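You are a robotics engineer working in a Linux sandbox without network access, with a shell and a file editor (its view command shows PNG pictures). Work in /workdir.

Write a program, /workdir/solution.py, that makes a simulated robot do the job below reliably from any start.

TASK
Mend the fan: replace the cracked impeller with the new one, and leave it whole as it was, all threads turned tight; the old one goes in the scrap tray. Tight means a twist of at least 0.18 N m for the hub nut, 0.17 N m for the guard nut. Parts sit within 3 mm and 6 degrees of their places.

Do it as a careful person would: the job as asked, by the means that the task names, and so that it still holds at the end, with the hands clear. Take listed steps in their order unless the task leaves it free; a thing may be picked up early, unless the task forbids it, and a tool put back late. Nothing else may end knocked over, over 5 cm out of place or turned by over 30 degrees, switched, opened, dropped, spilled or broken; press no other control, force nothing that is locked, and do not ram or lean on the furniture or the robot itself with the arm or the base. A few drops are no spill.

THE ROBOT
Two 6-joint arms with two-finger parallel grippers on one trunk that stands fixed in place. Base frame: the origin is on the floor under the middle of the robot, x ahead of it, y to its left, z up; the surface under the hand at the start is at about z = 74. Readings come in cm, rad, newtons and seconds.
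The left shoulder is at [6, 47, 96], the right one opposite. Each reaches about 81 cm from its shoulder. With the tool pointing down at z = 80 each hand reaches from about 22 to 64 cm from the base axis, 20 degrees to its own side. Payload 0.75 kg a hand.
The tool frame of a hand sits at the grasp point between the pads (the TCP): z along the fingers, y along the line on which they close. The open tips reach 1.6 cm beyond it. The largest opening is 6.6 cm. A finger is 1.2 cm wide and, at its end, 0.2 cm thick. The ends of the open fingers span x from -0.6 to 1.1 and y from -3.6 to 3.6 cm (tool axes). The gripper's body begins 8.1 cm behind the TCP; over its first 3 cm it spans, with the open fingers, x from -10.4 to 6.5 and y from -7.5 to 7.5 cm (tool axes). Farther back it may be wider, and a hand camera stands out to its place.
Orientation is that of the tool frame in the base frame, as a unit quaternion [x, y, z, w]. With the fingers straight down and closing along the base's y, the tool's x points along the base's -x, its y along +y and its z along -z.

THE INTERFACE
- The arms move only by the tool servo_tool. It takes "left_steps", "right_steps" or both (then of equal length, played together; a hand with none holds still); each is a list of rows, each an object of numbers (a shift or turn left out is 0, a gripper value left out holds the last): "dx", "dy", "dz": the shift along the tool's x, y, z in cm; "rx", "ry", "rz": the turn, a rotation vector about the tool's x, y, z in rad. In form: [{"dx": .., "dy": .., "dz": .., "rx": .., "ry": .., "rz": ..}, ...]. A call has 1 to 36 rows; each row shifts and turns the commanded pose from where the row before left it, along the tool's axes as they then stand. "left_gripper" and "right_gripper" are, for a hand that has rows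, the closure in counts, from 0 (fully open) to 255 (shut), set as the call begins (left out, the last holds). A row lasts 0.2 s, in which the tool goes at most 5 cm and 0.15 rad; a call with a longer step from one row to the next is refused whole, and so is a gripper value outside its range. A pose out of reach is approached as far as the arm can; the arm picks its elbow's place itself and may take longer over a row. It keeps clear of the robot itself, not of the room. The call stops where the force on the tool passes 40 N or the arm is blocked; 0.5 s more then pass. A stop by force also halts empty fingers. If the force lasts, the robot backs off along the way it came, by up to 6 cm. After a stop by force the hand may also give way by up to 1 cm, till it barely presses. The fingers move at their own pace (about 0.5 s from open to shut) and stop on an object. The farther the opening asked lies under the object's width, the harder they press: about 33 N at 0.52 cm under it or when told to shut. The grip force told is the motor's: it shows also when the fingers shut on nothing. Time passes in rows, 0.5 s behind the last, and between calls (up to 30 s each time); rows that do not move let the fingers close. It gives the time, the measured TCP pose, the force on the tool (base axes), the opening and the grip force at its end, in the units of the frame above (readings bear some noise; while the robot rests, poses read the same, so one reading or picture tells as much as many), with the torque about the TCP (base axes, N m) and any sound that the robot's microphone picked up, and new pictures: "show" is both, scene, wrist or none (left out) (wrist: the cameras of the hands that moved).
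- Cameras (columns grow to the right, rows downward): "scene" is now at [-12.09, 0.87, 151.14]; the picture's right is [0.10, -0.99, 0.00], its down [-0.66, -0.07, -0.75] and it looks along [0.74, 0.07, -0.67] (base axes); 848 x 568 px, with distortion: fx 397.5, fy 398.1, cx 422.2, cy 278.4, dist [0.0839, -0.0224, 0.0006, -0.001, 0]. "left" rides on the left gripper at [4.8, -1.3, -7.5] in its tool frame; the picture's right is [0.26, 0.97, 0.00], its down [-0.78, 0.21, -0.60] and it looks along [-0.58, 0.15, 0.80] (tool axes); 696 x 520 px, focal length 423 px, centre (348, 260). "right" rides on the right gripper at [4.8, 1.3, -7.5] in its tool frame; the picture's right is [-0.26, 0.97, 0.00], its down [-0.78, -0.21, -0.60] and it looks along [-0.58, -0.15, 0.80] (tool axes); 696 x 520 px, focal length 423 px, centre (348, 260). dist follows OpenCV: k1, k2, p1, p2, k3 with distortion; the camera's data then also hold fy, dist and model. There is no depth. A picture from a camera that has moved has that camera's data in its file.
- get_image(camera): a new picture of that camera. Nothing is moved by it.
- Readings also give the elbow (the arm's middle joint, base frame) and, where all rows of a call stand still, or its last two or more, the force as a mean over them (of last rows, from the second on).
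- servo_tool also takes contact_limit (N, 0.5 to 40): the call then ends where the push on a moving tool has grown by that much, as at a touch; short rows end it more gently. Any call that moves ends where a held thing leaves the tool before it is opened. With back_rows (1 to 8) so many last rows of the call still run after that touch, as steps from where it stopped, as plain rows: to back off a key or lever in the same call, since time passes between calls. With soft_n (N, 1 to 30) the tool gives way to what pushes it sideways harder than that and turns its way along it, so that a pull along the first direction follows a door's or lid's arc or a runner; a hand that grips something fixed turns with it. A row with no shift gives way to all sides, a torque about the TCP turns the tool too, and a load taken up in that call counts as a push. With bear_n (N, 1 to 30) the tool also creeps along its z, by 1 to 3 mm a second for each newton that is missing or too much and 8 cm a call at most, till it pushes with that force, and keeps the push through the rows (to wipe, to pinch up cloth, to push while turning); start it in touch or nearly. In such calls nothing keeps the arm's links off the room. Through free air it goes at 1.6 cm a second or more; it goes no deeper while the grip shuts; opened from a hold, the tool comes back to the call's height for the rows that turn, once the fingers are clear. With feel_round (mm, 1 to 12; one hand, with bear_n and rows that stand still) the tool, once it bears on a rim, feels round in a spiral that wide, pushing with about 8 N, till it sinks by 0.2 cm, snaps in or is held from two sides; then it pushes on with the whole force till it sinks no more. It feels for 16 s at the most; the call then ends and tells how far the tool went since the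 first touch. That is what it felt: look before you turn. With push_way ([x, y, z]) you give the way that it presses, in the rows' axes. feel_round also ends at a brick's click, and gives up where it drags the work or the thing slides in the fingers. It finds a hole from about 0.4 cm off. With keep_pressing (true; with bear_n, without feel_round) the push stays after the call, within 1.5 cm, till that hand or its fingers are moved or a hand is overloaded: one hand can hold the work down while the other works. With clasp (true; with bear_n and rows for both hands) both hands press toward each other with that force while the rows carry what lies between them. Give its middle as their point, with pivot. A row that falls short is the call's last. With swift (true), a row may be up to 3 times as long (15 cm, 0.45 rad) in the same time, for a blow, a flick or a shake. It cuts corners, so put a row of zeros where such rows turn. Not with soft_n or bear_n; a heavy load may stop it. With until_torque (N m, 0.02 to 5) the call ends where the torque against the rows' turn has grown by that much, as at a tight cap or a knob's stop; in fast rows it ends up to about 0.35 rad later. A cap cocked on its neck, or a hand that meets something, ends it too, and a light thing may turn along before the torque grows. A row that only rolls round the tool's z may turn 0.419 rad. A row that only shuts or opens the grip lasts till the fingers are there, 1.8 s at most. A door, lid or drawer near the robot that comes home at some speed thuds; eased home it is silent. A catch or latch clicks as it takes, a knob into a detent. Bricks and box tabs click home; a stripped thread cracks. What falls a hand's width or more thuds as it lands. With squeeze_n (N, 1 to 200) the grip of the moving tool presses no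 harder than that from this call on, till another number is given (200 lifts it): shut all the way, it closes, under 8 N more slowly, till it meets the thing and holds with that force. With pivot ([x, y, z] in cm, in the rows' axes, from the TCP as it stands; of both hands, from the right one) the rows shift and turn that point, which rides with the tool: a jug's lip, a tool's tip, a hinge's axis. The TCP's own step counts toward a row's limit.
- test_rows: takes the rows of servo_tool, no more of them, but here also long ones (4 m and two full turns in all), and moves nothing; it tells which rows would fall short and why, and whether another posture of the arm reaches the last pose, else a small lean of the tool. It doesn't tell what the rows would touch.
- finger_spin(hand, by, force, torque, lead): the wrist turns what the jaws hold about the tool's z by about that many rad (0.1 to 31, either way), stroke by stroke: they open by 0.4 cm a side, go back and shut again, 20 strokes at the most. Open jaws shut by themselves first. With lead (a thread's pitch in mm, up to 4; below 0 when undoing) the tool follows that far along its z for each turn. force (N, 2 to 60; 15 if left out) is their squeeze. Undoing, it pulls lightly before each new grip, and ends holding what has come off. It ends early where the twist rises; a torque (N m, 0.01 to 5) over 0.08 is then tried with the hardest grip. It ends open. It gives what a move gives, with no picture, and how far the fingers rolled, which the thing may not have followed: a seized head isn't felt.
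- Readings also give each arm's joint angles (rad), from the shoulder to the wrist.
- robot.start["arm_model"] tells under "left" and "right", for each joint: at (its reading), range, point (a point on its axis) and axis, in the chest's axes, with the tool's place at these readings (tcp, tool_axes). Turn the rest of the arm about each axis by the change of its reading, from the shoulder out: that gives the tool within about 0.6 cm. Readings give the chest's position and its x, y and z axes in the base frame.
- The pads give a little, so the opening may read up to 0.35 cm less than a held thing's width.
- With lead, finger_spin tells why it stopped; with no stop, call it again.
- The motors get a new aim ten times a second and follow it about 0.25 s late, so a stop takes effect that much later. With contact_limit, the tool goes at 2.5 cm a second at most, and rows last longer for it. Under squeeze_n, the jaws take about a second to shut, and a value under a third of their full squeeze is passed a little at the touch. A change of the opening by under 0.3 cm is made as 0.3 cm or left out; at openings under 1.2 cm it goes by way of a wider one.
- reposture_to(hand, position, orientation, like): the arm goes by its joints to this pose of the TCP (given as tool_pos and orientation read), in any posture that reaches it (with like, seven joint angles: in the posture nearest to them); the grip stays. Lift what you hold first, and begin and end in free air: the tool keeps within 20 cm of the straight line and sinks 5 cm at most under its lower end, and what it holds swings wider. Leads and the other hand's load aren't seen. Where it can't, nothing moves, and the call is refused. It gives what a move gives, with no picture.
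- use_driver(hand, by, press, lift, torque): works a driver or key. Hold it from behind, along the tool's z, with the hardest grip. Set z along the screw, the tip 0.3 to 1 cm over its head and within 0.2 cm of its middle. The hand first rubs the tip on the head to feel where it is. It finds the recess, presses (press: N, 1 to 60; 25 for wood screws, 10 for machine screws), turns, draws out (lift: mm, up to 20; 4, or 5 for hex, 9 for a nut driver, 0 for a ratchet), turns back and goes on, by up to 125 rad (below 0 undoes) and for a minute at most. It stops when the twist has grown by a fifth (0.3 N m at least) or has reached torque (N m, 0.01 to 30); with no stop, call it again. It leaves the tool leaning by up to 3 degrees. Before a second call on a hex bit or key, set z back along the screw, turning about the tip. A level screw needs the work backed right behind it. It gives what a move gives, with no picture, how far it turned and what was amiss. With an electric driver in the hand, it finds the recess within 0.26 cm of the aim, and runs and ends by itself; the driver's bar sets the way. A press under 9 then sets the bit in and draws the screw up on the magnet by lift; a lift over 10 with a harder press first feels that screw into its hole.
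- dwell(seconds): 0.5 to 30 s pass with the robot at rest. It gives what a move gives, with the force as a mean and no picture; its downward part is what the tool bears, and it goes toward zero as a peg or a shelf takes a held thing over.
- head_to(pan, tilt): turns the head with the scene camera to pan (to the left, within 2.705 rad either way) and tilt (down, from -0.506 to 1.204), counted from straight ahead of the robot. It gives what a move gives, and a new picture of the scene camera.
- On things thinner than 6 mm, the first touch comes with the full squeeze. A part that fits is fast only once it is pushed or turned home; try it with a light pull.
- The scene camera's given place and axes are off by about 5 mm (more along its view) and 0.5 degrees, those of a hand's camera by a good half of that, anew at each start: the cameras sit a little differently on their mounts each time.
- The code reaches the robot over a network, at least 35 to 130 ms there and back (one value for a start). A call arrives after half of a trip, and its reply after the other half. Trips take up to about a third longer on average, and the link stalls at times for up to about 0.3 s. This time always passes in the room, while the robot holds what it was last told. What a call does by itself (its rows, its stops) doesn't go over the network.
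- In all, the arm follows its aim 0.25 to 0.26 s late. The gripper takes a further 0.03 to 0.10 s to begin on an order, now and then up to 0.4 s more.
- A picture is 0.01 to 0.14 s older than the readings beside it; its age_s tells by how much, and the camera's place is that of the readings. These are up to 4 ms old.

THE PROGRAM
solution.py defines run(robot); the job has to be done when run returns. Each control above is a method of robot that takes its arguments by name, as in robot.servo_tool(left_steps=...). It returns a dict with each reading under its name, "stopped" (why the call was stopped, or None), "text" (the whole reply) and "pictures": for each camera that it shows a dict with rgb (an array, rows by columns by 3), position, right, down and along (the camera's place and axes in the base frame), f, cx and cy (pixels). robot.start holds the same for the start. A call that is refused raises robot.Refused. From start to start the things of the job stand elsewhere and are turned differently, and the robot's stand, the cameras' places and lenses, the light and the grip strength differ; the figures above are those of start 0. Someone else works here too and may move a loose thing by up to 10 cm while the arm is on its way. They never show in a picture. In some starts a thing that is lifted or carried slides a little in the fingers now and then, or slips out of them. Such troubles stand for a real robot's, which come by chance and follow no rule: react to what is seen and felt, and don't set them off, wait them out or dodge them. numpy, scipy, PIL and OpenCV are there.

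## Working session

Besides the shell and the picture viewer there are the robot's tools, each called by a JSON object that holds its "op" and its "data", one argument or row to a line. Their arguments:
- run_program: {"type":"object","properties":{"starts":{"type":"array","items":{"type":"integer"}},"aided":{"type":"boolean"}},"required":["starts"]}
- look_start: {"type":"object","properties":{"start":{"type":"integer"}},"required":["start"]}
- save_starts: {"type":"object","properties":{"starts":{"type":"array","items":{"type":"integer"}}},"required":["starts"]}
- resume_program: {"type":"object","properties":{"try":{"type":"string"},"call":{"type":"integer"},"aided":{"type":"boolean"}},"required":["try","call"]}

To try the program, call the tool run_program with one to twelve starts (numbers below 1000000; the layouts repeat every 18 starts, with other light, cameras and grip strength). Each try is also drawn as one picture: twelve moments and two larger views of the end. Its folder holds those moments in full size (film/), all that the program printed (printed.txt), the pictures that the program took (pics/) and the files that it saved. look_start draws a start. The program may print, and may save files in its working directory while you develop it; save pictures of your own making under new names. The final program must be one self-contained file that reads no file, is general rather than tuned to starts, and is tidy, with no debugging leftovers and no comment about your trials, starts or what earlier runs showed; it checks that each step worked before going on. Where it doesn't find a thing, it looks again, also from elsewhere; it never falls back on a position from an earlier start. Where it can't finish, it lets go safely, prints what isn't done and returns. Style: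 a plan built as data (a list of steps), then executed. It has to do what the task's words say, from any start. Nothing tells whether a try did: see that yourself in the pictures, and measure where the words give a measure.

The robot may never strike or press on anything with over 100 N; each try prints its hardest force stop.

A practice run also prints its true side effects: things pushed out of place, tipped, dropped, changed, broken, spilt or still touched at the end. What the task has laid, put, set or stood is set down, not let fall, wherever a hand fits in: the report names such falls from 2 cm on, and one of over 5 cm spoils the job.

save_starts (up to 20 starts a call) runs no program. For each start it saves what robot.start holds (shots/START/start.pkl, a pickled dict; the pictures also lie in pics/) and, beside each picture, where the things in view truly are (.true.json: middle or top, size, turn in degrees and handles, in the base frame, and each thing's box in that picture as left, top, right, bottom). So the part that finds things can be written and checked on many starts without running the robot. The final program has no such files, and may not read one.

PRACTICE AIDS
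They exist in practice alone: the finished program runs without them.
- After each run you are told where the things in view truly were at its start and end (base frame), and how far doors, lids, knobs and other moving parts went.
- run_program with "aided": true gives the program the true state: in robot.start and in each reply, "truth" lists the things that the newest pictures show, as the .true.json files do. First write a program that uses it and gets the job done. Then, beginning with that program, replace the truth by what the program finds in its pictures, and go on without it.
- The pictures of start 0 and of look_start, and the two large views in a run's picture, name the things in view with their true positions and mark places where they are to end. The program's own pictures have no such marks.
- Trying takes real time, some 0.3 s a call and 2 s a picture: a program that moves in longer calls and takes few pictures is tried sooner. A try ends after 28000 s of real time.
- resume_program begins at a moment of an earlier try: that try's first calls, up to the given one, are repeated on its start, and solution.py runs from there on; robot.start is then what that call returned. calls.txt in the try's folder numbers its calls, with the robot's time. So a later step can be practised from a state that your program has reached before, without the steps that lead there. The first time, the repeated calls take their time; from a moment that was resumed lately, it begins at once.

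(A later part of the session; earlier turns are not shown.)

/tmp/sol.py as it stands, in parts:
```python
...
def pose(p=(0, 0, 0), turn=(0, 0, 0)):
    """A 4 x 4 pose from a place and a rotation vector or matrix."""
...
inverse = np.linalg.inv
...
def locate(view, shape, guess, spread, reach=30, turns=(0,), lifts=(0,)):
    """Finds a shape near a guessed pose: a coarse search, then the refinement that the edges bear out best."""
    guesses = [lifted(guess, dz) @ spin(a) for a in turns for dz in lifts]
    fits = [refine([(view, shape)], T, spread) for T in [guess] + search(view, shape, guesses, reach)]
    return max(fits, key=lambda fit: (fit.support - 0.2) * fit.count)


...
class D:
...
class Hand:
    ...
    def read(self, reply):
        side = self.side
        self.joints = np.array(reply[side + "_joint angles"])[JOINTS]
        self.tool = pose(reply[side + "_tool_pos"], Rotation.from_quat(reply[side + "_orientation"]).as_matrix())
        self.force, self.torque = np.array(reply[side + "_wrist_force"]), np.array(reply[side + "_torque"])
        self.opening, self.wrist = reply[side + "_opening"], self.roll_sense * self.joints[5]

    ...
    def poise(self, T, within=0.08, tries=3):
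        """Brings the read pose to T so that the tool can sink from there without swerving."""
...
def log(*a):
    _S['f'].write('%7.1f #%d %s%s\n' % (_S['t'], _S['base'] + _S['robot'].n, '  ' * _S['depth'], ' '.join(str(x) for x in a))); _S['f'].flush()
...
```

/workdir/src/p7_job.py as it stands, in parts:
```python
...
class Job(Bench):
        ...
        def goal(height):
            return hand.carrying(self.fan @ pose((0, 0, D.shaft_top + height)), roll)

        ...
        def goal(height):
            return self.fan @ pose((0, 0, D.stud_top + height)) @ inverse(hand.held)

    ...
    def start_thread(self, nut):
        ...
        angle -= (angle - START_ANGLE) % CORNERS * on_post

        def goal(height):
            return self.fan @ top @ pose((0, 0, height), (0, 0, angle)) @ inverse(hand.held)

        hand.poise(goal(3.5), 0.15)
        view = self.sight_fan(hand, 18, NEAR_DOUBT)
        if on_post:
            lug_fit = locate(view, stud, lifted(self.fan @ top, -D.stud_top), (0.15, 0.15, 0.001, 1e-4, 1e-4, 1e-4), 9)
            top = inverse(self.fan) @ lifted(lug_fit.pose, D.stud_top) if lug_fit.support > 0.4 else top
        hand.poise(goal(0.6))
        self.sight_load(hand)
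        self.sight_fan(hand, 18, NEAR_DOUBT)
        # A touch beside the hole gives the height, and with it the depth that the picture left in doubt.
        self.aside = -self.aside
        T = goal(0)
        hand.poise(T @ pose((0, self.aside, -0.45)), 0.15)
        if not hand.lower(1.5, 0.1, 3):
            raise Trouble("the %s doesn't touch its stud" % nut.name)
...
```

View /workdir/v/a.png

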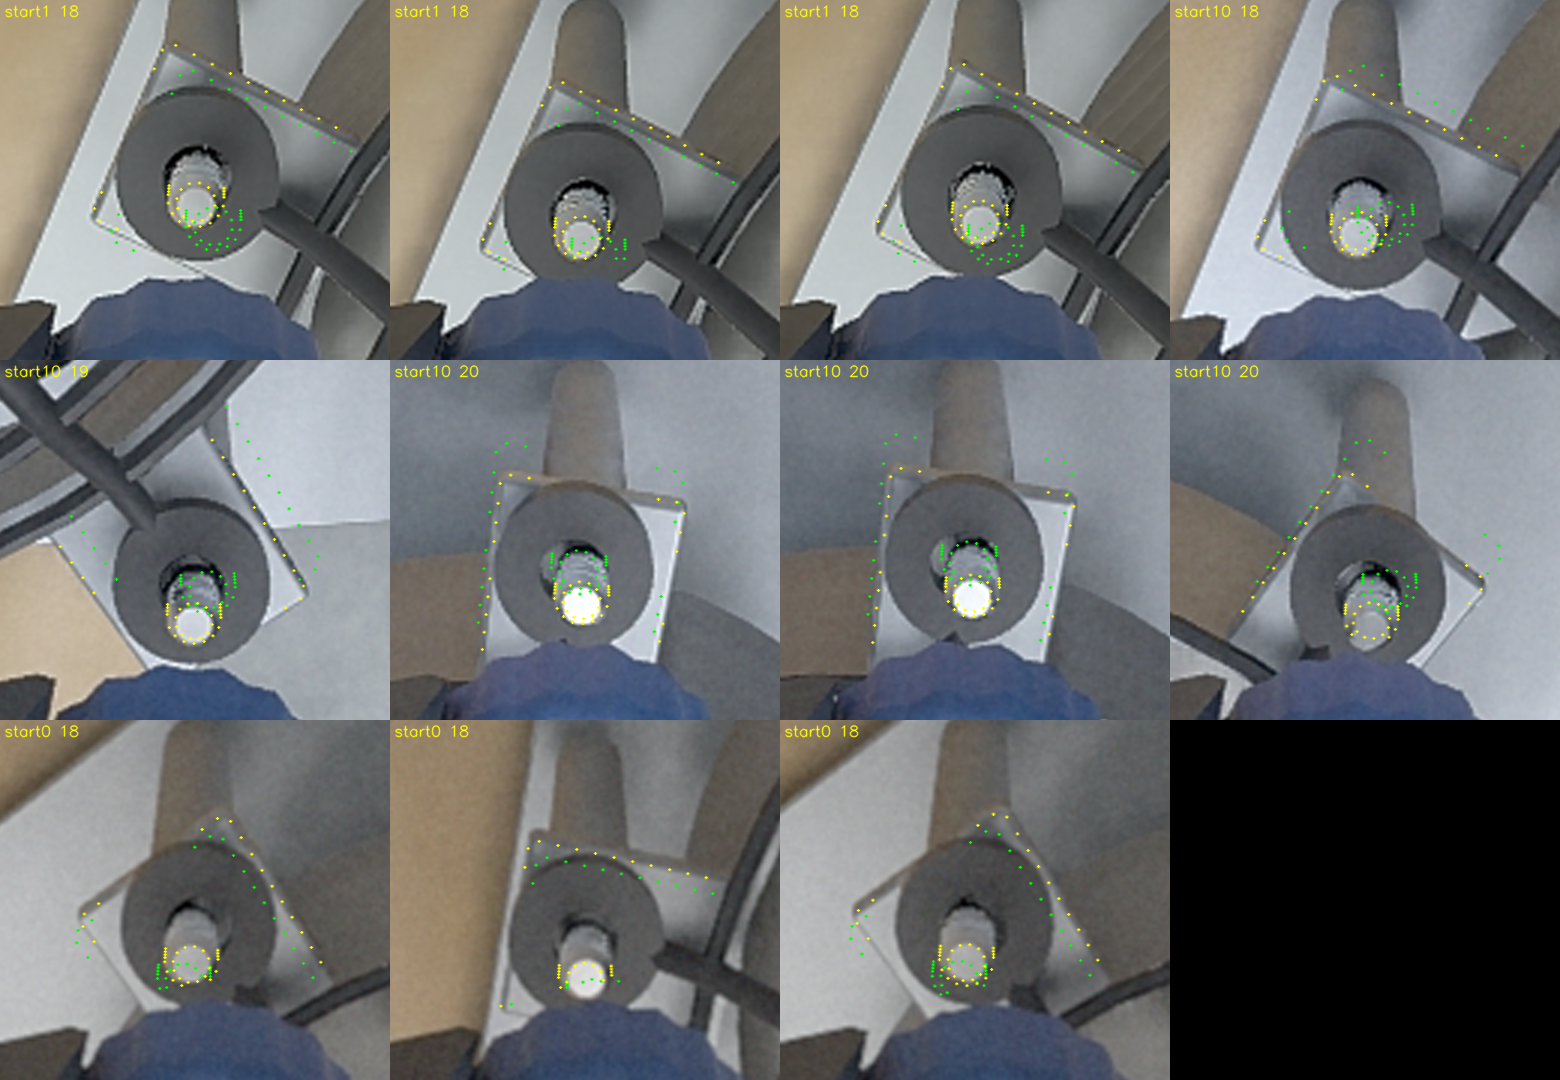

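```bash
cd /workdir && python3 - <<'E'
p='src/p7_job.py';s=open(p).read()
old=s[s.index("            lug_fit = locate(view, stud"):s.index("        hand.poise(goal(0.6))")]
new="""            rise = pose((0, 0, D.stud_top))
            fit = locate(view, stud, self.fan @ top @ inverse(rise), (0.15, 0.15, 0.001, 1e-4, 1e-4, 1e-4), 9)
            top = inverse(self.fan) @ fit.pose @ rise if fit.support > 0.4 else top
"""
s=s.replace(old,new);open(p,'w').write(s)
E
for s in 0 1 10; do awk '/STEP 15/{c=1} /STEP 16/{c=0} c' runs/052_start$s/log.txt | grep -E 'tap|lower|feel_for|poise|STEP|sight_load|sight_fan|pull' | cut -c1-170 | tail -n +2| awk '{$1=$1};1' | tail -n 42; done | head -80
```

```text
945.2 #641 sight_load L = sup 1.00 n28 held [-0.12 0.04 2.98]@-162 tilt 0.3 w 2.83
945.2 #642 sight_fan L 45 turns=(-0.05,0,0.05) = sup 0.83 n201 [33.09 9.6 74.01]@-17 tilt 1.6 true [33.3, 10.5] y-19.0 t0
951.0 #645 poise L [33.01 9.97 91.37]@-72 0.15 = miss [0.02 0.03 0.1 ] lag [-0.41 -0.01 -1.71]
951.0 #646 sight_fan L 18 (0.50,0.50,0.50,0.02,0.02,0.04) = sup 0.85 n199 [33.02 9.7 73.96]@-17 tilt 1.4 true [33.3, 10.5] y-19.0 t0
954.8 #648 poise L [33. 9.95 88.42]@-72 = miss [-0.04 -0.03 0.03] lag [-0.5 -0.01 -1.68]
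954.8 #649 sight_load L = sup 0.96 n28 held [-0.11 0.03 2.94]@-162 tilt 1.1 w 2.83
954.8 #650 sight_fan L 18 (0.50,0.50,0.50,0.02,0.02,0.04) = sup 0.77 n152 [33.02 9.81 73.94]@-17 tilt 1.2 true [33.3, 10.5] y-19.0 t0
956.9 #651 poise L [33.49 10.17 88.21]@-72 0.15 = miss [-0. -0.04 0.07] lag [-0.5 -0.03 -1.65]
961.0 #656 lower L 1.50 0.10 3 = True p [33.47 10.11 87.72] F [0.2 1.2 4.6] w 2.83
961.0 #656 feel_for [33.01 10.02 87.72]@-72 0.05 0.10 0.12
964.3 #657 tap L [33.01 10.02 87.72]@-72 = [-0.05 -0.12 -0.03] p [32.96 9.9 87.69] F [-0.1 0.5 8.4] w 2.83
967.7 #658 tap L [33.01 10.03 87.72]@-72 = [ 0.04 0.03 -0.09] p [33.05 10.06 87.63] F [-0.7 1.9 5.2] w 2.83
971.1 #659 tap L [32.97 10.02 87.72]@-72 = [-0.07 -0.02 -0.05] p [32.9 10. 87.67] F [0.4 1.2 9.5] w 2.83
974.5 #660 tap L [33.02 9.99 87.72]@-72 = [-0.09 0.09 -0.09] p [32.93 10.08 87.63] F [-0.1 1.3 3.9] w 2.83
977.9 #661 tap L [33.03 9.98 87.72]@-72 = [ 0.01 0.08 -0.07] p [33.04 10.06 87.65] F [-0.3 1.8 5.3] w 2.83
981.2 #662 tap L [33.04 9.97 87.72]@-72 = [ 0.05 0. -0.01] p [33.09 9.97 87.71] F [-1.4 2.3 6.2] w 2.83
984.6 #663 tap L [33. 9.98 87.72]@-72 = [-0.11 -0.04 -0.03] p [32.89 9.94 87.69] F [0.9 1.4 7.5] w 2.83
988.0 #664 tap L [33. 9.98 87.72]@-72 = [ 0.01 -0.07 -0.01] p [33.01 9.91 87.71] F [-0.7 1.5 8.8] w 2.83
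991.4 #665 tap L [32.99 10. 87.72]@-72 = [ 0.12 0.02 -0.01] p [33.11 10.02 87.71] F [0.4 1.1 9.5] w 2.83
994.8 #666 tap L [32.99 10. 87.72]@-72 = [ 0.02 -0.07 -0.01] p [33.01 9.93 87.71] F [-0.6 1.6 10.6] w 2.83
998.1 #667 tap L [32.99 10.01 87.72]@-72 = [-0.13 0.04 -0.05] p [32.86 10.05 87.67] F [-0.6 2.2 8.8] w 2.83
1001.5 #668 tap L [32.99 10.01 87.72]@-72 = [ 0.09 -0.05 -0.03] p [33.08 9.96 87.69] F [-0.6 2.8 10.4] w 2.83
1001.5 #668 !! feel_for Trouble("the hub nut doesn't find its place")
1003.3 #669 ==== STEP 15 screw on the hub nut
1004.3 #671 sight_load L = sup 0.96 n28 held [-0.1 0.03 2.9 ]@-162 tilt 0.5 w 2.83
1004.3 #672 sight_fan L 45 turns=(-0.05,0,0.05) = sup 0.82 n205 [33.06 9.66 73.95]@-17 tilt 1.5 true [33.3, 10.5] y-19.0 t0
1006.5 #673 poise L [32.96 10.01 91.22]@-72 0.15 = miss [-0.03 -0.07 0.05] lag [-0.49 -0.03 -1.62]
1006.5 #674 sight_fan L 18 (0.50,0.50,0.50,0.02,0.02,0.04) = sup 0.81 n212 [33.06 9.71 73.95]@-17 tilt 1.5 true [33.3, 10.5] y-19.0 t0
1008.5 #675 poise L [32.98 9.97 88.33]@-72 = miss [0.06 0.04 0.01] lag [-0.46 -0.01 -1.62]
1008.5 #676 sight_load L = sup 1.00 n28 held [-0.1 0.03 2.92]@-162 tilt 1.5 w 2.83
1008.5 #677 sight_fan L 18 (0.50,0.50,0.50,0.02,0.02,0.04) = sup 0.75 n153 [33.04 9.79 73.93]@-17 tilt 1.2 true [33.3, 10.5] y-19.0 t0
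1010.6 #678 poise L [32.52 9.84 88.18]@-72 0.15 = miss [ 0.01 -0.01 0.14] lag [-0.45 -0.02 -1.55]
1013.7 #682 lower L 1.50 0.10 3 = True p [32.46 9.8 87.7 ] F [0.5 0.5 5.9] w 2.83
1013.7 #682 feel_for [33. 10. 87.7]@-72 0.05 0.10 0.12
1017.1 #683 tap L [33. 10. 87.7]@-72 = [ 0.1 -0.06 -0.01] p [33.1 9.94 87.69] F [-0.1 1.4 10.3] w 2.83
1020.4 #684 tap L [32.99 10. 87.7 ]@-72 = [-0.14 -0.07 -0.02] p [32.85 9.93 87.68] F [0.1 0.6 8.6] w 2.83
1023.8 #685 tap L [32.99 10.01 87.7 ]@-72 = [ 0.03 0.05 -0.09] p [33.02 10.06 87.61] F [-0.5 1.7 4.6] w 2.83
1027.2 #686 tap L [32.98 9.97 87.7 ]@-72 = [-0.05 -0.04 -0.02] p [32.93 9.93 87.68] F [-1. 2.3 9.6] w 2.83
1030.6 #687 tap L [33. 9.98 87.7 ]@-72 = [ 0.06 -0.01 -0. ] p [33.06 9.97 87.7 ] F [0.7 1. 9.3] w 2.83
1034.0 #688 tap L [32.94 10.03 87.7 ]@-72 = [ 0.05 0.1 -0.22] p [32.99 10.13 87.48] F [1.1 0.6 1.1] w 2.83
1034.7 #689 lower L 0.42 0.10 3 [ 0.01 -0.02 -1. ] = True p [33.01 10.15 87.33] F [1.7 0.9 5.9] w 2.83
1041.6 #694 pull L 2.10 0.30 6 = True p [32.96 10.11 87.19] F [1.7 0.1 5.7] w 2.83
820.7 #564 pull L 3.00 1.00 15 [-0.01 0.02 1. ] = False p [39.74 49.02 79.18] F [ 0. 0.1 -2. ] w 2.85
820.7 #565 sight_load L = sup 0.89 n28 held [-0.02 0.01 2.85]@165 tilt 1.4 w 2.85
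824.9 #567 sight_load L = sup 0.89 n28 held [-0.02 0.01 2.82]@165 tilt 1.7 w 2.85
824.9 #568 sight_fan L 45 turns=(-0.05,0,0.05) = sup 0.79 n160 [33.4 9.64 73.87]@15 tilt 1.6 true [33.1, 9.8] y16.0 t0
828.9 #570 poise L [32.94 9.47 91.07]@-74 0.15 = miss [-0.06 -0.05 -0.05] lag [-0.34 0.08 -1.03]
828.9 #571 sight_fan L 18 (0.50,0.50,0.50,0.02,0.02,0.04) = sup 0.81 n161 [33.39 9.6 73.85]@15 tilt 1.6 true [33.1, 9.8] y16.0 t0
830.9 #572 poise L [33.02 9.44 88.15]@-74 = miss [ 0.01 -0.02 -0.04] lag [-0.34 0.08 -1.05]
830.9 #573 sight_load L = sup 0.86 n28 held [-0.02 0.01 2.83]@165 tilt 1.7 w 2.85
830.9 #574 sight_fan L 18 (0.50,0.50,0.50,0.02,0.02,0.04) = sup 0.83 n121 [33.3 9.54 73.83]@14 tilt 1.4 true [33.1, 9.8] y16.0 t0
833.0 #575 poise L [33.46 9.55 88. ]@-75 0.15 = miss [-0.08 -0.1 -0.09] lag [-0.38 0.02 -1.1 ]
837.0 #580 lower L 1.50 0.10 3 = True p [33.46 9.58 87.58] F [0.2 1.2 5.8] w 2.85
837.0 #580 feel_for [33. 9.4 87.58]@-75 0.05 0.10 0.12
840.3 #581 tap L [33. 9.4 87.58]@-75 = [ 0.03 -0.07 -0. ] p [33.03 9.33 87.58] F [-0.4 2.2 9.1] w 2.85
843.8 #582 tap L [32.99 9.43 87.58]@-75 = [-0.04 0.01 -0.1 ] p [32.95 9.44 87.48] F [1.1 2.6 4.8] w 2.85
847.2 #583 tap L [33.05 9.43 87.58]@-75 = [ 0.08 -0.09 -0.02] p [33.13 9.34 87.56] F [ 0. 1.5 10.8] w 2.85
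850.5 #584 tap L [33.05 9.44 87.58]@-75 = [-0.07 0.05 -0.31] p [32.98 9.49 87.27] F [ 1.2 -0.1 0.6] w 2.85
851.3 #585 lower L 0.42 0.10 3 [ 0.02 0.01 -1. ] = True p [33.02 9.52 87.16] F [0.7 1.9 6.1] w 2.85
858.3 #590 pull L 2.10 0.30 6 = True p [32.98 9.48 87.06] F [0.1 1. 8.2] w 2.85
845.7 #567 pull L 3.00 1.00 15 [-0. 0.02 1. ] = False p [50.16 48.18 78.81] F [ 1.3 -0.3 -1.9] w 2.85
845.7 #568 sight_load L = sup 0.89 n28 held [-0.07 0.01 2.84]@168 tilt 1.6 w 2.85
850.1 #570 sight_load L = sup 0.93 n28 held [-0.07 0.01 2.81]@168 tilt 2.8 w 2.85
850.1 #571 sight_fan L 45 turns=(-0.05,0,0.05) = sup 0.80 n172 [34.29 9.16 73.68]@13 tilt 2.5 true [33.9, 8.1] y14.0 t0
854.2 #573 poise L [34.19 8.36 90.86]@-73 0.15 = miss [-0.02 0.01 -0.02] lag [-0.67 0. -1.75]
854.2 #574 sight_fan L 18 (0.50,0.50,0.50,0.02,0.02,0.04) = sup 0.81 n167 [34.28 9.1 73.67]@13 tilt 2.5 true [33.9, 8.1] y14.0 t0
856.3 #575 poise L [34.23 8.41 87.95]@-74 = miss [-0.02 0.03 -0.08] lag [-0.68 0.02 -1.79]
856.3 #576 sight_load L = sup 0.89 n28 held [-0.08 0.02 2.82]@168 tilt 2.4 w 2.85
856.3 #577 sight_fan L 18 (0.50,0.50,0.50,0.02,0.02,0.04) = sup 0.85 n133 [34.26 9. 73.73]@12 tilt 2.5 true [33.9, 8.1] y14.0 t0
858.5 #578 poise L [34.68 8.47 87.87]@-74 0.15 = miss [-0.02 0. -0.06] lag [-0.69 0.02 -1.82]
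862.6 #583 lower L 1.50 0.10 3 = True p [34.65 8.45 87.43] F [-1.7 0.5 4.9] w 2.85
862.6 #583 feel_for [34.2 8.35 87.43]@-74 0.05 0.10 0.12
866.0 #584 tap L [34.2 8.35 87.43]@-74 = [ 0.01 -0.02 -0.09] p [34.21 8.33 87.34] F [-0.7 1.2 5.4] w 2.85
869.5 #585 tap L [34.17 8.41 87.43]@-74 = [-0.02 0. -0.24] p [34.15 8.41 87.19] F [ 0.3 -0.7 0.8] w 2.85
870.3 #586 lower L 0.42 0.10 3 [ 0.01 0.04 -1. ] = True p [34.14 8.47 87.02] F [ 1.4 -0.3 5.1] w 2.85
879.3 #593 pull L 2.10 0.30 6 = True p [34.11 8.52 86.94] F [-0.5 1.4 5.2] w 2.85
```

```bash
cd /workdir && cat > dev/lg.sh <<'E'
#!/bin/bash
# lg.sh RUN FROM TO [regex] : log lines of steps FROM..TO-1
awk -v a=$2 -v b=$3 '/==== STEP/{c=($5>=a && $5<b)} c' /workdir/runs/$1/log.txt | grep -E "${4:-.}" | awk '{$1=$1};1' | cut -c1-${W:-175}
E
chmod +x dev/lg.sh; for s in 0 1 10; do dev/lg.sh 052_start$s 14 15 'tap|lower|feel_for|STEP|sight_load|sight |wiggle'|tail -n 9; dev/lg.sh 052_start$s 17 18 'tap|lower|feel_for|STEP|sight_load|sight |wiggle' | tail -n 9;  dev/lg.sh 052_start$s 16 17 'stroke' | awk '{printf "%s:%s ", $(NF-4>0?14:1), $10}'; echo; done
```

```text
872.1 #589 sight_load L = sup 0.87 n149 held [ 0.02 -0.02 4.68]@-57 tilt 0.4 w 4.30
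875.9 #591 sight_load L = sup 0.91 n149 held [ 0.02 -0.02 4.67]@-57 tilt 0.5 w 4.30
879.7 #594 sight_load L = sup 0.91 n149 held [ 0.02 -0.02 4.68]@-57 tilt 1.7 w 4.30
879.7 #595 feel_for [33.09 10.07 89.8 ]@-33 0.12 0.20 0.90
883.4 #596 tap L [33.09 10.07 89.8 ]@-33 = [-0.14 -0.07 -0.44] p [32.95 10. 89.36] F [2.3 0.1 0.5] w 4.30
888.8 #603 lower L 1.20 0.18 3 [-0.01 -0.03 -1. ] = False p [32.97 9.97 88.23] F [1.2 0. 1.3] w 4.30
899.0 #616 lower L 6 0.30 4 [-0.01 -0.03 -1. ] = True p [33.06 10.01 84.61] F [-2.2 7. 12.4] w 4.30
899.0 #617 sight_load L = sup 0.87 n148 held [ 0.02 -0.03 4.67]@-57 tilt 1.5 w 4.30
901.4 #620 sight L new impeller 30 = sup 0.81 n171 [33. 9.95 79.94]@24 true [33.2, 10.5, 81.8] y56.0 t0 off [ 0.6 -0.17 6.3 ]
1174.9 #775 sight_load L = sup 0.75 n252 held [-0.01 0.02 5.05]@180 tilt 0.8 w 3.78
1178.2 #777 sight_load L = sup 0.74 n251 held [-0.01 0.02 5.05]@180 tilt 1.1 w 3.78
1182.0 #780 sight_load L = sup 0.73 n252 held [-0.01 0.02 5.06]@180 tilt 1.8 w 3.78
1182.0 #781 feel_for [33.03 10.08 90.56]@163 0.08 0.13 0.80
1185.7 #782 tap L [33.03 10.08 90.56]@163 = [ 0.02 -0.1 -0.1 ] p [33.05 9.98 90.46] F [ 0.2 0.5 -0.2] w 3.78
1191.2 #789 lower L 1.10 0.16 3 [ 0. -0.03 -1. ] = False p [33. 9.97 89.27] F [-0.9 1.8 0.3] w 3.78
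1192.0 #790 lower L 6 0.30 4 [ 0. -0.03 -1. ] = True p [33.06 9.98 89.17] F [0.1 2.1 8.2] w 3.78
1192.0 #791 sight_load L = sup 0.71 n251 held [0.01 0.02 5.05]@180 tilt 1.7 w 3.78
1194.5 #794 sight L guard 30 = sup 0.84 n313 [33.01 9.84 84.09]@-17 true [34.1, 10.1, 86.3] y-109.0 t0 off [-0.6 -0.26 6.7 ]
F:ang 131:0.05 122:0.08 113:0.06 104:0.06 95:0.07 86:0.07 76:0.05 67:0.10 58:0.07 49:0.05 40:0.06 31:0.05 21:0.02 12:0.07 9:0.10 5:0.05 2:0.17 -1:0.16 -5:0.21 -8:0.28 -11:0.31 -15:0.31 -18:0.41 
761.2 #520 sight_load L = sup 0.90 n149 held [-0.12 -0.01 4.68]@1 tilt 1.2 w 4.17
766.0 #522 sight_load L = sup 0.90 n149 held [-0.12 -0.01 4.68]@1 tilt 1.5 w 4.17
771.5 #526 sight_load L = sup 0.88 n149 held [-0.12 -0.01 4.69]@1 tilt 1.0 w 4.17
771.5 #527 feel_for [33.06 9.51 89.66]@-34 0.12 0.20 0.90
775.2 #528 tap L [33.06 9.51 89.66]@-34 = [ 0.05 0. -0.26] p [33.11 9.51 89.4 ] F [ 0.1 -1.1 0. ] w 4.17
780.7 #535 lower L 1.20 0.18 3 [ 0.02 -0.01 -1. ] = False p [33.02 9.45 88.14] F [ 0.6 -0.3 0.3] w 4.17
790.9 #548 lower L 6 0.30 4 [ 0.02 -0.01 -1. ] = True p [33.04 9.4 84.49] F [1.1 1.7 6. ] w 4.17
790.9 #549 sight_load L = sup 0.83 n149 held [-0.12 -0.02 4.67]@1 tilt 1.1 w 4.17
794.2 #552 sight L new impeller 30 = sup 0.83 n175 [33.08 9.43 79.81]@-35 true [33.1, 9.7, 81.8] y73.0 t0 off [0.54 0.16 6.51]
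975.3 #664 sight_load L = sup 0.79 n251 held [-0.12 0. 5.05]@60 tilt 0.8 w 3.78
978.9 #666 sight_load L = sup 0.62 n251 held [-0.12 0.01 5.06]@60 tilt 1.6 w 3.78
984.4 #670 sight_load L = sup 0.59 n251 held [-0.12 0. 5.06]@60 tilt 0.8 w 3.78
984.4 #671 feel_for [32.95 9.54 90.49]@74 0.08 0.13 0.80
988.4 #672 tap L [32.95 9.54 90.49]@74 = [-0.04 0.03 -0.25] p [32.91 9.57 90.24] F [-0.2 0. -0.6] w 3.78
993.9 #679 lower L 1.10 0.16 3 [ 0.02 -0. -1. ] = False p [32.9 9.48 89.14] F [-0.3 0.6 0.4] w 3.78
994.7 #680 lower L 6 0.30 4 [ 0.02 -0. -1. ] = True p [32.89 9.47 89.05] F [1. 0.3 8.7] w 3.78
994.7 #681 sight_load L = sup 0.65 n251 held [-0.11 0. 5.05]@60 tilt 1.1 w 3.78
998.1 #684 sight L guard 30 = sup 0.79 n308 [32.98 9.35 83.99]@14 true [34.0, 10.1, 86.3] y-74.0 t0 off [-0.52 0.53 6.79]
F:ang 132:0.09 122:0.05 113:0.09 104:0.07 95:0.09 86:0.05 77:0.08 67:0.09 58:0.03 49:0.03 40:0.10 31:0.04 22:0.03 12:0.06 9:0.14 5:0.10 2:0.14 -1:0.15 -5:0.18 -8:0.27 -11:0.30 -14:0.36 
780.5 #521 sight_load L = sup 0.90 n141 held [-0.35 -0.02 4.62]@26 tilt 2.3 w 4.29
785.2 #523 sight_load L = sup 0.87 n141 held [-0.35 -0.02 4.62]@26 tilt 3.5 w 4.29
789.2 #526 sight_load L = sup 0.86 n141 held [-0.35 -0.02 4.62]@26 tilt 1.6 w 4.29
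789.2 #527 feel_for [33.79 8.66 89.41]@-36 0.12 0.20 0.90
793.0 #528 tap L [33.79 8.66 89.41]@-36 = [ 0.03 0.04 -0.23] p [33.82 8.7 89.18] F [ 0.7 -0.5 1.3] w 4.29
798.7 #535 lower L 1.20 0.18 3 [ 0.01 0.03 -1. ] = False p [33.77 8.66 87.88] F [0.6 0.2 0.2] w 4.29
809.3 #548 lower L 6 0.30 4 [ 0.01 0.03 -1. ] = True p [33.83 8.63 84.28] F [-1. 1.4 8. ] w 4.29
809.3 #549 sight_load L = sup 0.82 n141 held [-0.35 -0.02 4.63]@26 tilt 1.9 w 4.29
812.7 #552 sight L new impeller 30 = sup 0.79 n161 [34.15 8.63 79.66]@-61 true [33.9, 8.1, 81.8] y-98.0 t0 off [0.29 0.31 6.43]
992.6 #663 sight_load L = sup 0.74 n256 held [-0.17 -0. 5.03]@60 tilt 1.8 w 3.78
996.3 #665 sight_load L = sup 0.68 n256 held [-0.17 -0. 5.04]@60 tilt 2.0 w 3.78
1002.0 #669 sight_load L = sup 0.68 n256 held [-0.17 -0.01 5.03]@60 tilt 1.4 w 3.78
1002.0 #670 feel_for [34.1 8.56 90.3 ]@73 0.08 0.13 0.80
1005.9 #671 tap L [34.1 8.56 90.3 ]@73 = [ 0.02 -0.02 -0.17] p [34.12 8.54 90.13] F [ 0.4 -0.9 0.3] w 3.78
1011.5 #678 lower L 1.10 0.16 3 [ 0.01 0.02 -1. ] = False p [34.07 8.57 89.05] F [-0.1 -0.9 0.3] w 3.78
1012.4 #679 lower L 6 0.30 4 [ 0.01 0.02 -1. ] = True p [34.1 8.56 88.88] F [1.2 0.8 6.8] w 3.78
1012.4 #680 sight_load L = sup 0.65 n254 held [-0.16 -0. 5.03]@60 tilt 1.5 w 3.78
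1015.8 #683 sight L guard 30 = sup 0.81 n311 [34.08 8.52 83.85]@12 true [34.8, 8.4, 86.3] y-77.0 t0 off [-0.61 0.53 6.77]
F:ang 131:0.07 122:0.07 113:0.04 104:0.07 95:0.05 86:0.06 76:0.06 67:0.07 58:0.05 48:0.01 40:0.05 31:0.06 21:0.06 12:0.11 9:0.15 5:0.14 2:0.17 -1:0.22 -5:0.31 -8:0.34 -11:0.38 
```

```bash
cd /workdir; W=200 dev/lg.sh 052_start0 2 9 | grep -vE 'settle|centre|travel|straddle|regrip|release' | awk '/stroke/{printf "[%s %s %s] ", $7,$11,$15; n=1; next} {if(n)print ""; n=0; print}' | sed -E 's/ off \[.*//; s/L guard nut//' | head -120
```

```text
10.7 #11 ==== STEP 2 draw the fan within reach
10.7 #11 make_room 2
10.7 #11 seek . fan
10.7 #12 = (.,[46.27 13.19 74. ]@-22)
10.7 #12 find_fan L
17.5 #14 sight_fan L 72 turns=(-0.08,0,0.08) lifts=(-1,0,1) = sup 0.72 n369 [46.29 11.27 73.88]@-21 tilt 1.4 true [46.2, 12.3] y-22.0 t0
17.5 #14 draw_fan [39.29 15.77 73.88] 0.90
17.5 #14 grip_knob [0. 1.05 2.09 3.14 4.19 5.24]
20.0 #16 sight_fan L 45 turns=(-0.05,0,0.05) = sup 0.62 n304 [46.18 11.45 73.95]@-21 tilt 1.6 true [46.2, 12.3] y-22.0 t0
26.4 #19 sight_fan L = sup 0.62 n304 [46.17 11.5 73.96]@-20 tilt 1.6 true [46.2, 12.3] y-22.0 t0
67.7 #53 leave_knob [46.22 11.95 89.35]@159 [46.21 11.94 89.38]
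71.4 #58 sight_fan L 45 turns=(-0.10,-0.05,0,0.05,0.10) = sup 0.72 n329 [39.25 15.55 73.94]@-13 tilt 1.6 true [39.2, 16.4] y-15.0 t0
71.4 #58 ==== STEP 3 slacken the second guard nut
71.4 #58 slacken 1
77.9 #60 sight_fan L 45 turns=(-0.05,0,0.05) = sup 0.69 n185 [39.45 15.74 74.2 ]@-13 tilt 1.4 true [39.2, 16.4] y-15.0 t0
81.2 #62 sight 1 = sup 0.88 n36 [36.45 25.48 84.41]@-12 ang -120 slack 0 angerr -1 true [36.6, 25.9, 85.7] y-104.0 t0
87.4 #65 sight 1 = sup 0.76 n36 [36.43 25.52 84.42]@-13 ang -120 slack 0 angerr -1 true [36.6, 25.9, 85.7] y-104.0 t0
88.6 #66 creep guard nut1 0.35 inf
[False ang F] [False ang F] [False ang F] [False ang F] [False ang F] [False ang F] 
93.5 #73 sight 1 = sup 0.87 n24 [36.45 25.47 84.43]@13 ang -94 slack 26 angerr 1 true [36.6, 25.9, 85.7] y-79.0 t0
[False ang F] 
94.4 #75 sight 1 = sup 0.85 n25 [36.47 25.49 84.48]@16 ang -91 slack 29 angerr 2 true [36.6, 25.9, 85.7] y-77.0 t0
[False ang F] 
95.4 #77 sight 1 = sup 0.88 n25 [36.44 25.48 84.45]@18 ang -88 slack 32 angerr 2 true [36.6, 25.9, 85.7] y-74.0 t0
[False ang F] 
96.4 #79 sight 1 = sup 0.90 n24 [36.44 25.45 84.42]@23 ang -84 slack 36 angerr 1 true [36.6, 25.9, 85.7] y-69.0 t0
[False ang F] [False ang F] [False ang F] [False ang F] [False ang F] [False ang F] [False ang F] [False ang F] [False ang F] [False ang F] [False ang F] [False ang F] 
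106.0 #91 = 0.11
106.0 #91 spin_to guard nut1 9.22
[= 208 [-1.] 
112.5 #94 sight 1 = sup 0.77 n36 [36.46 25.53 84.53]@-44 ang 209 slack 329 angerr 1 true [36.6, 25.9, 85.8] y-136.0 t0
[= 526 [] 
117.8 #97 sight 1 = sup 0.80 n36 [36.5 25.58 84.64]@-86 ang 527 slack 647 angerr 2 true [36.6, 25.9, 85.9] y-179.0 t0
118.7 #98 ==== STEP 4 slacken the first guard nut
118.7 #98 slacken 0
128.5 #101 sight_fan L 45 turns=(-0.05,0,0.05) = sup 0.62 n354 [39.06 15.36 73.86]@-13 tilt 1.5 true [39.2, 16.4] y-14.0 t0
132.0 #103 sight 0 = sup 0.94 n36 [48.66 13.52 84.57]@-13 ang -0 slack -0 angerr -0 true [48.8, 13.9, 85.7] y-104.0 t0
138.2 #106 sight 0 = sup 0.86 n36 [48.66 13.54 84.54]@-13 ang -1 slack -1 angerr -1 true [48.8, 13.9, 85.7] y-104.0 t0
141.5 #108 sight 0 = sup 0.80 n36 [48.65 13.53 84.55]@-13 ang -0 slack -0 angerr -0 true [48.8, 13.9, 85.7] y-104.0 t0
142.7 #109 creep guard nut0 2.44 inf
[False ang F] 
143.4 #111 sight 0 = sup 0.80 n25 [48.68 13.53 84.59]@-12 ang 0 slack 0 angerr 0 true [48.8, 13.9, 85.7] y-104.0 t0
[False ang F] 
144.4 #113 sight 0 = sup 0.76 n25 [48.68 13.54 84.59]@-12 ang 1 slack 1 angerr 1 true [48.8, 13.9, 85.7] y-104.0 t0
[False ang F] 
145.6 #115 sight 0 = sup 0.87 n23 [48.66 13.54 84.6 ]@-7 ang 6 slack 6 angerr 1 true [48.8, 13.9, 85.7] y-99.0 t0
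[False ang F] [False ang F] [False ang F] [False ang F] [False ang F] [False ang F] 
150.6 #122 sight 0 = sup 0.91 n23 [48.64 13.51 84.52]@31 ang 44 slack 44 angerr 2 true [48.8, 13.9, 85.7] y-62.0 t0
[False ang F] 
151.6 #124 sight 0 = sup 0.83 n24 [48.65 13.48 84.5 ]@34 ang 46 slack 46 angerr 0 true [48.8, 13.9, 85.7] y-58.0 t0
[False ang F] [False ang F] [False ang F] [False ang F] [False ang F] [False ang F] [False ang F] [False ang F] [False ang F] [False ang F] [False ang F] 
160.3 #135 = 0.09
160.3 #135 spin_to guard nut0 11.31
[= 325 [] 
166.7 #138 sight 0 = sup 0.77 n35 [48.68 13.53 84.63]@-47 ang 326 slack 326 angerr 1 true [48.8, 13.9, 85.8] y-139.0 t0
[= 646 [-2.9] 
171.9 #141 sight 0 = sup 0.67 n36 [48.7 13.64 84.75]@-86 ang 647 slack 647 angerr 1 true [48.8, 14.0, 85.9] y-178.0 t0
172.9 #142 ==== STEP 5 rock the guard away from the third nut
172.9 #142 rock_guard 2
172.9 #142 grip_knob (4.19,7.33)
175.9 #144 sight_fan L 45 turns=(-0.05,0,0.05) = sup 0.68 n268 [39.21 15.66 73.99]@-13 tilt 1.7 true [39.2, 16.4] y-14.0 t0
182.3 #147 sight_fan L = sup 0.68 n259 [39.22 15.69 73.94]@-13 tilt 1.7 true [39.2, 16.4] y-14.0 t0
215.3 #175 leave_knob [39.14 16.18 88.85]@-133 [39.11 16.22 89.03]
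219.3 #180 sight_fan L 45 turns=(-0.10,-0.05,0,0.05,0.10) = sup 0.70 n264 [41.05 18.34 73.95]@-15 tilt 1.7 true [41.0, 19.0] y-17.0 t0
219.3 #180 ==== STEP 6 slacken the third guard nut
219.3 #180 slacken 2
227.4 #182 sight_fan L 45 turns=(-0.05,0,0.05) = sup 0.81 n140 [40.42 18.37 73.83]@-14 tilt 1.8 true [41.0, 19.0] y-17.0 t0
233.7 #185 sight 2 = sup 0.88 n36 [33.48 11.71 84.52]@-13 ang -239 slack 1 angerr -1 true [33.8, 12.2, 85.7] y-105.0 t0
239.8 #188 sight 2 = sup 0.76 n35 [33.51 11.73 84.46]@-13 ang -239 slack 1 angerr -1 true [33.8, 12.2, 85.7] y-105.0 t0
241.0 #189 creep guard nut2 -1.75 inf
[False ang F] [False ang F] [False ang F] [False ang F] [False ang F] [False ang F] [False ang F] [False ang F] [False ang F] [False ang F] [False ang F] [False ang F] [False ang F] [False ang F] [False ang F] [False ang F] [False ang F] [False ang F] [False ang F] 
255.9 #208 = 0.10
255.9 #208 spin_to guard nut2 7.12
[= 91 [-1.4] 
262.5 #211 sight 2 = sup 0.78 n34 [33.43 11.76 84.5 ]@-43 ang 91 slack 331 angerr -1 true [33.7, 12.2, 85.8] y-135.0 t0
[= 406 [] 
267.7 #214 sight 2 = sup 0.71 n36 [33.56 11.79 84.68]@-88 ang 406 slack 646 angerr -2 true [33.7, 12.2, 85.9] y-179.0 t0
268.7 #215 ==== STEP 7 draw the fan between the arms
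268.7 #215 make_room
268.7 #215 seek . fan
275.0 #217 = (.,[41. 19.91 74. ]@-17)
275.0 #217 find_fan L
278.9 #219 sight_fan L 72 turns=(-0.08,0,0.08) lifts=(-1,0,1) = sup 0.77 n373 [41.04 17.95 73.92]@-15 tilt 1.6 true [40.9, 19.0] y-17.0 t0
278.9 #219 draw_fan [33.54 9.45 73.92] 0.90
278.9 #219 grip_knob [0. 1.05 2.09 3.14 4.19 5.24]
281.7 #221 sight_fan L 45 turns=(-0.05,0,0.05) = sup 0.69 n314 [40.97 18.22 73.95]@-15 tilt 1.6 true [40.9, 19.0] y-17.0 t0
285.1 #223 sight_fan L = sup 0.62 n316 [41.05 18.22 73.91]@-15 tilt 1.8 true [40.9, 19.0] y-17.0 t0
316.1 #247 leave_knob [40.8 18.8 88.57]@165 [40.82 18.69 88.98]
320.7 #252 sight_fan L 45 turns=(-0.10,-0.05,0,0.05,0.10) = sup 0.61 n320 [33.28 9.4 73.95]@-16 tilt 1.7 true [33.3, 10.3] y-19.0 t0
320.7 #252 ==== STEP 8 take off guard nut 1
320.7 #252 take_off_nut 0
320.7 #252 unscrew guard nut0
327.7 #254 sight_fan L 45 turns=(-0.05,0,0.05) = sup 0.52 n361 [32.94 9.27 73.75]@-17 tilt 1.8 true [33.3, 10.3] y-19.0 t0
331.1 #256 sight 0 = sup 0.85 n36 [42.48 6.76 84.81]@-90 ang 647 slack 647 angerr -0 true [42.7, 7.2, 85.9] y178.0 t0
337.3 #259 sight 0 = sup 0.82 n36 [42.44 6.77 84.78]@-91 ang 646 slack 646 angerr -1 true [42.7, 7.2, 85.9] y178.0 t0
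337.3 #259 spin_to guard nut0 39.58
[= 975 [-0.4] 
345.6 #262 sight 0 = sup 0.87 n32 [42.45 6.79 84.88]@-121 ang 975 slack 975 angerr -1 true [42.7, 7.2, 86.0] y147.0 t0
[= 1303 [] 
353.8 #265 sight 0 = sup 0.78 n33 [42.43 6.8 84.93]@-152 ang 1304 slack 1304 angerr 0 true [42.7, 7.2, 86.1] y116.0 t0
[= 1632 [-0.6] 
362.0 #268 sight 0 = sup 0.80 n33 [42.48 6.8 85.05]@176 ang 1633 slack 1633 angerr -0 true [42.7, 7.2, 86.1] y85.0 t0
[= 1961 [0.5] 
370.2 #271 sight 0 = sup 0.71 n33 [42.48 6.84 85.1 ]@145 ang 1961 slack 1961 angerr -1 true [42.7, 7.2, 86.2] y54.0 t0
[= 2266 [] 
374.2 #272 lift 0 2.40 0.30 6
380.5 #280 pull L 2.40 0.30 6 [-0. 0.03 1. ] = False p [42.36 7.13 89.47] F [ 0.7 -0.6 -1.1] w 2.33
380.5 #281 sight_load L = sup 0.87 n23 held [-0.04 0.04 3.05]@-175 tilt 1.2 w 2.33
380.5 #281 = True
380.5 #281 park guard nut0
380.5 #281 fetch 0 -2.80
380.5 #281 parking_spot guard nut0
380.5 #281 parking_spot guard
380.5 #281 = [55.04 26.54 73.83]@0
380.5 #281 = [36.79 32.54 73.83]@0
383.6 #283 set_down L [36.79 32.54 73.83]@0 -2.46
394.2 #296 lower L 5.50 0.30 6 = True p [37.32 32.43 76.83] F [-2.3 3.1 12.1] w 2.33
394.2 #296 let_go L
396.6 #299 sight 0 30 = sup 0.99 n34 [37.29 32.41 73.77]@113 ang 2266 slack 2266 headerr 3 true [37.3, 32.6, 75.1] y20.0 t0
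```

```bash
cd /workdir && for s in 0 1 10; do ls -l --time-style=full-iso runs/052_start$s | awk '{print $7,$9}' | grep -E 'solution|state_00|state_10|state_18|log.txt|film.png' | cut -c1-8,19- | tr '\n' ' '; echo; done; du -sh runs/052_start0 runs; df -h /workdir | tail -1; for s in 0 1 10; do dev/lg.sh 052_start$s 13 14 'lower|STEP|sight|pull|travel' | cut -c1-150 | grep -v sight_tray | tail -n 14; done | head -30
```

```text
00:00:00 film.png 17:59:17 log.txt 17:13:02 solution.py 17:13:04 state_00_0.pkl 17:31:48 state_10_354.pkl 17:56:40 state_18_1015.pkl 17:47:24 state_18_794.pkl 17:49:34 state_18_840.pkl 17:51:46 state_18_891.pkl 17:54:17 state_18_953.pkl 
00:00:00 film.png 17:52:22 log.txt 17:13:03 solution.py 17:13:04 state_00_0.pkl 17:28:08 state_10_305.pkl 17:41:05 state_18_684.pkl 17:43:14 state_18_731.pkl 17:45:09 state_18_780.pkl 17:47:27 state_18_840.pkl 17:49:52 state_18_903.pkl 
00:00:00 film.png 18:02:07 log.txt 17:13:03 solution.py 17:13:04 state_00_0.pkl 17:27:59 state_10_299.pkl 17:41:03 state_18_683.pkl 
240M	runs/052_start0
3.7G	runs
/dev/vda        252G  5.8G   76G   8% /
767.6 #519 sight R cracked impeller = sup 0.83 n184 [33.21 11.02 79.68]@5 true [33.3, 10.5, 81.8] y-109.0 t0 off [-1.13 0.01 5.58]
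773.8 #522 sight R cracked impeller = sup 0.83 n198 [33.29 10.97 79.7 ]@5 true [33.3, 10.5, 81.8] y-109.0 t0 off [-1.94 -0.25 6.67]
779.9 #525 sight R cracked impeller = sup 0.81 n185 [33.16 10.97 79.64]@6 true [33.3, 10.5, 81.8] y-109.0 t0 off [-1.32 -0.24 4.6 ]
786.1 #528 sight R cracked impeller = sup 0.82 n188 [33.18 10.98 79.65]@5 true [33.3, 10.5, 81.8] y-109.0 t0 off [-1.57 -0.21 5.07]
792.2 #531 sight R cracked impeller = sup 0.80 n184 [33.16 11. 79.63]@6 true [33.3, 10.5, 81.8] y-109.0 t0 off [-1.34 -0.22 4.48]
798.3 #534 sight R cracked impeller = sup 0.79 n181 [33.09 11.01 79.65]@6 true [33.2, 10.5, 81.8] y-108.0 t0 off [-1.19 -0.05 4.52]
808.9 #544 pull R 7.20 0.80 15 [-0.06 0. 1. ] = False p [32.66 10.45 90.73] F [-1. -0.3 -3.2] w 4.22
808.9 #545 sight_load R = sup 0.85 n157 held [-1.03 0.03 4.57]@80 tilt 4.2 w 4.22
812.6 #546 travel R [ 43.39 -22.83 85.49]@49 93.44 None = p [ 43.65 -22.23 87.2 ] F [0.9 0.5 0.2] w 4.22
812.6 #547 sight_load R = sup 0.89 n157 held [-1.04 0.03 4.58]@80 tilt 3.3 w 4.22
829.8 #566 lower R 7.50 0.30 6 = True p [ 43.52 -22.71 79.12] F [-1.3 -1.5 6.9] w 4.22
829.8 #567 sight_load R = sup 0.89 n158 held [-1.07 0.03 4.55]@80 tilt 3.2 w 4.22
832.3 #570 sight R cracked impeller 30 = sup 0.95 n181 [ 44.09 -22.54 74.55]@-33 true [44.0, -22.8, 76.4] y-148.0 t0 off [-0.81 0.23 6.63]
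838.7 #571 travel R [ 30. -38. 103.75]@-159 93.44 None = p [ 29.8 -37.77 103.2 ] F [1.2 0.6 1. ] w 5.63
666.0 #454 travel R [32.91 9.04 91.51]@85 93.34 5.60 = p [33.01 9.01 92. ] F [-1.1 -2.9 0.2] w 5.62
666.0 #455 sight_fan R 90 turns=(-0.10,-0.05,0,0.05,0.10) lifts=(-1,0,1) = sup 0.83 n248 [33.05 9.47 73.45]@13 tilt 1.0 true [33.1, 9.8] y16.0 t0
671.1 #457 sight R cracked impeller = sup 0.81 n178 [33.02 9.76 79.5 ]@33 true [33.1, 9.8, 81.8] y-74.0 t0 off [-1.46 -0.14 6.64]
677.3 #460 sight R cracked impeller = sup 0.79 n167 [33.04 9.8 79.44]@33 true [33.1, 9.8, 81.8] y-74.0 t0 off [-0.49 0.11 4.3 ]
683.5 #463 sight R cracked impeller = sup 0.79 n163 [33.01 9.79 79.41]@33 true [33.1, 9.8, 81.8] y-74.0 t0 off [-0.42 0.1 3.94]
686.7 #465 sight R cracked impeller = sup 0.81 n168 [32.99 9.81 79.45]@33 true [33.1, 9.8, 81.8] y-74.0 t0 off [-0.97 -0.07 4.5 ]
699.0 #475 pull R 7.20 0.80 15 [-0.01 0.02 1. ] = False p [33.02 9.65 90.82] F [-1. -2.9 -2.6] w 4.21
699.0 #476 sight_load R = sup 0.92 n149 held [-0.93 0.02 4.51]@53 tilt 0.6 w 4.21
702.2 #477 travel R [ 36.77 -15.92 85.24]@59 93.34 None = p [ 36.82 -15.54 86.46] F [-0.1 0.7 0.7] w 4.17
702.2 #478 sight_load R = sup 0.91 n149 held [-0.92 0.03 4.51]@53 tilt 1.1 w 4.17
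719.9 #498 lower R 7.50 0.30 6 = True p [ 37. -15.63 78.81] F [-1.6 -1.8 9.2] w 4.17
719.9 #499 sight_load R = sup 0.94 n148 held [-0.97 0.02 4.49]@53 tilt 0.6 w 4.17
723.2 #502 sight R cracked impeller 30 = sup 0.96 n162 [ 37.23 -15.49 74.25]@5 true [37.3, -15.6, 76.4] y-102.0 t0 off [-0.25 0.56 6.27]
729.6 #503 travel R [ 30. -38. 103.75]@-160 93.34 None = p [ 29.69 -37.88 103.04] F [1.1 1. 0.6] w 5.58
664.0 #448 travel R [ 43.75 -20.36 87.7 ]@55 93.21 6.60 = p [ 44.04 -20.41 88.39] F [ 0.5 -0.1 1.6] w 6.60
667.9 #450 travel R [34. 8. 91.38]@83 93.21 5.60 = p [34.15 7.82 92. ] F [-0.5 -0.8 -0.5] w 5.58
```

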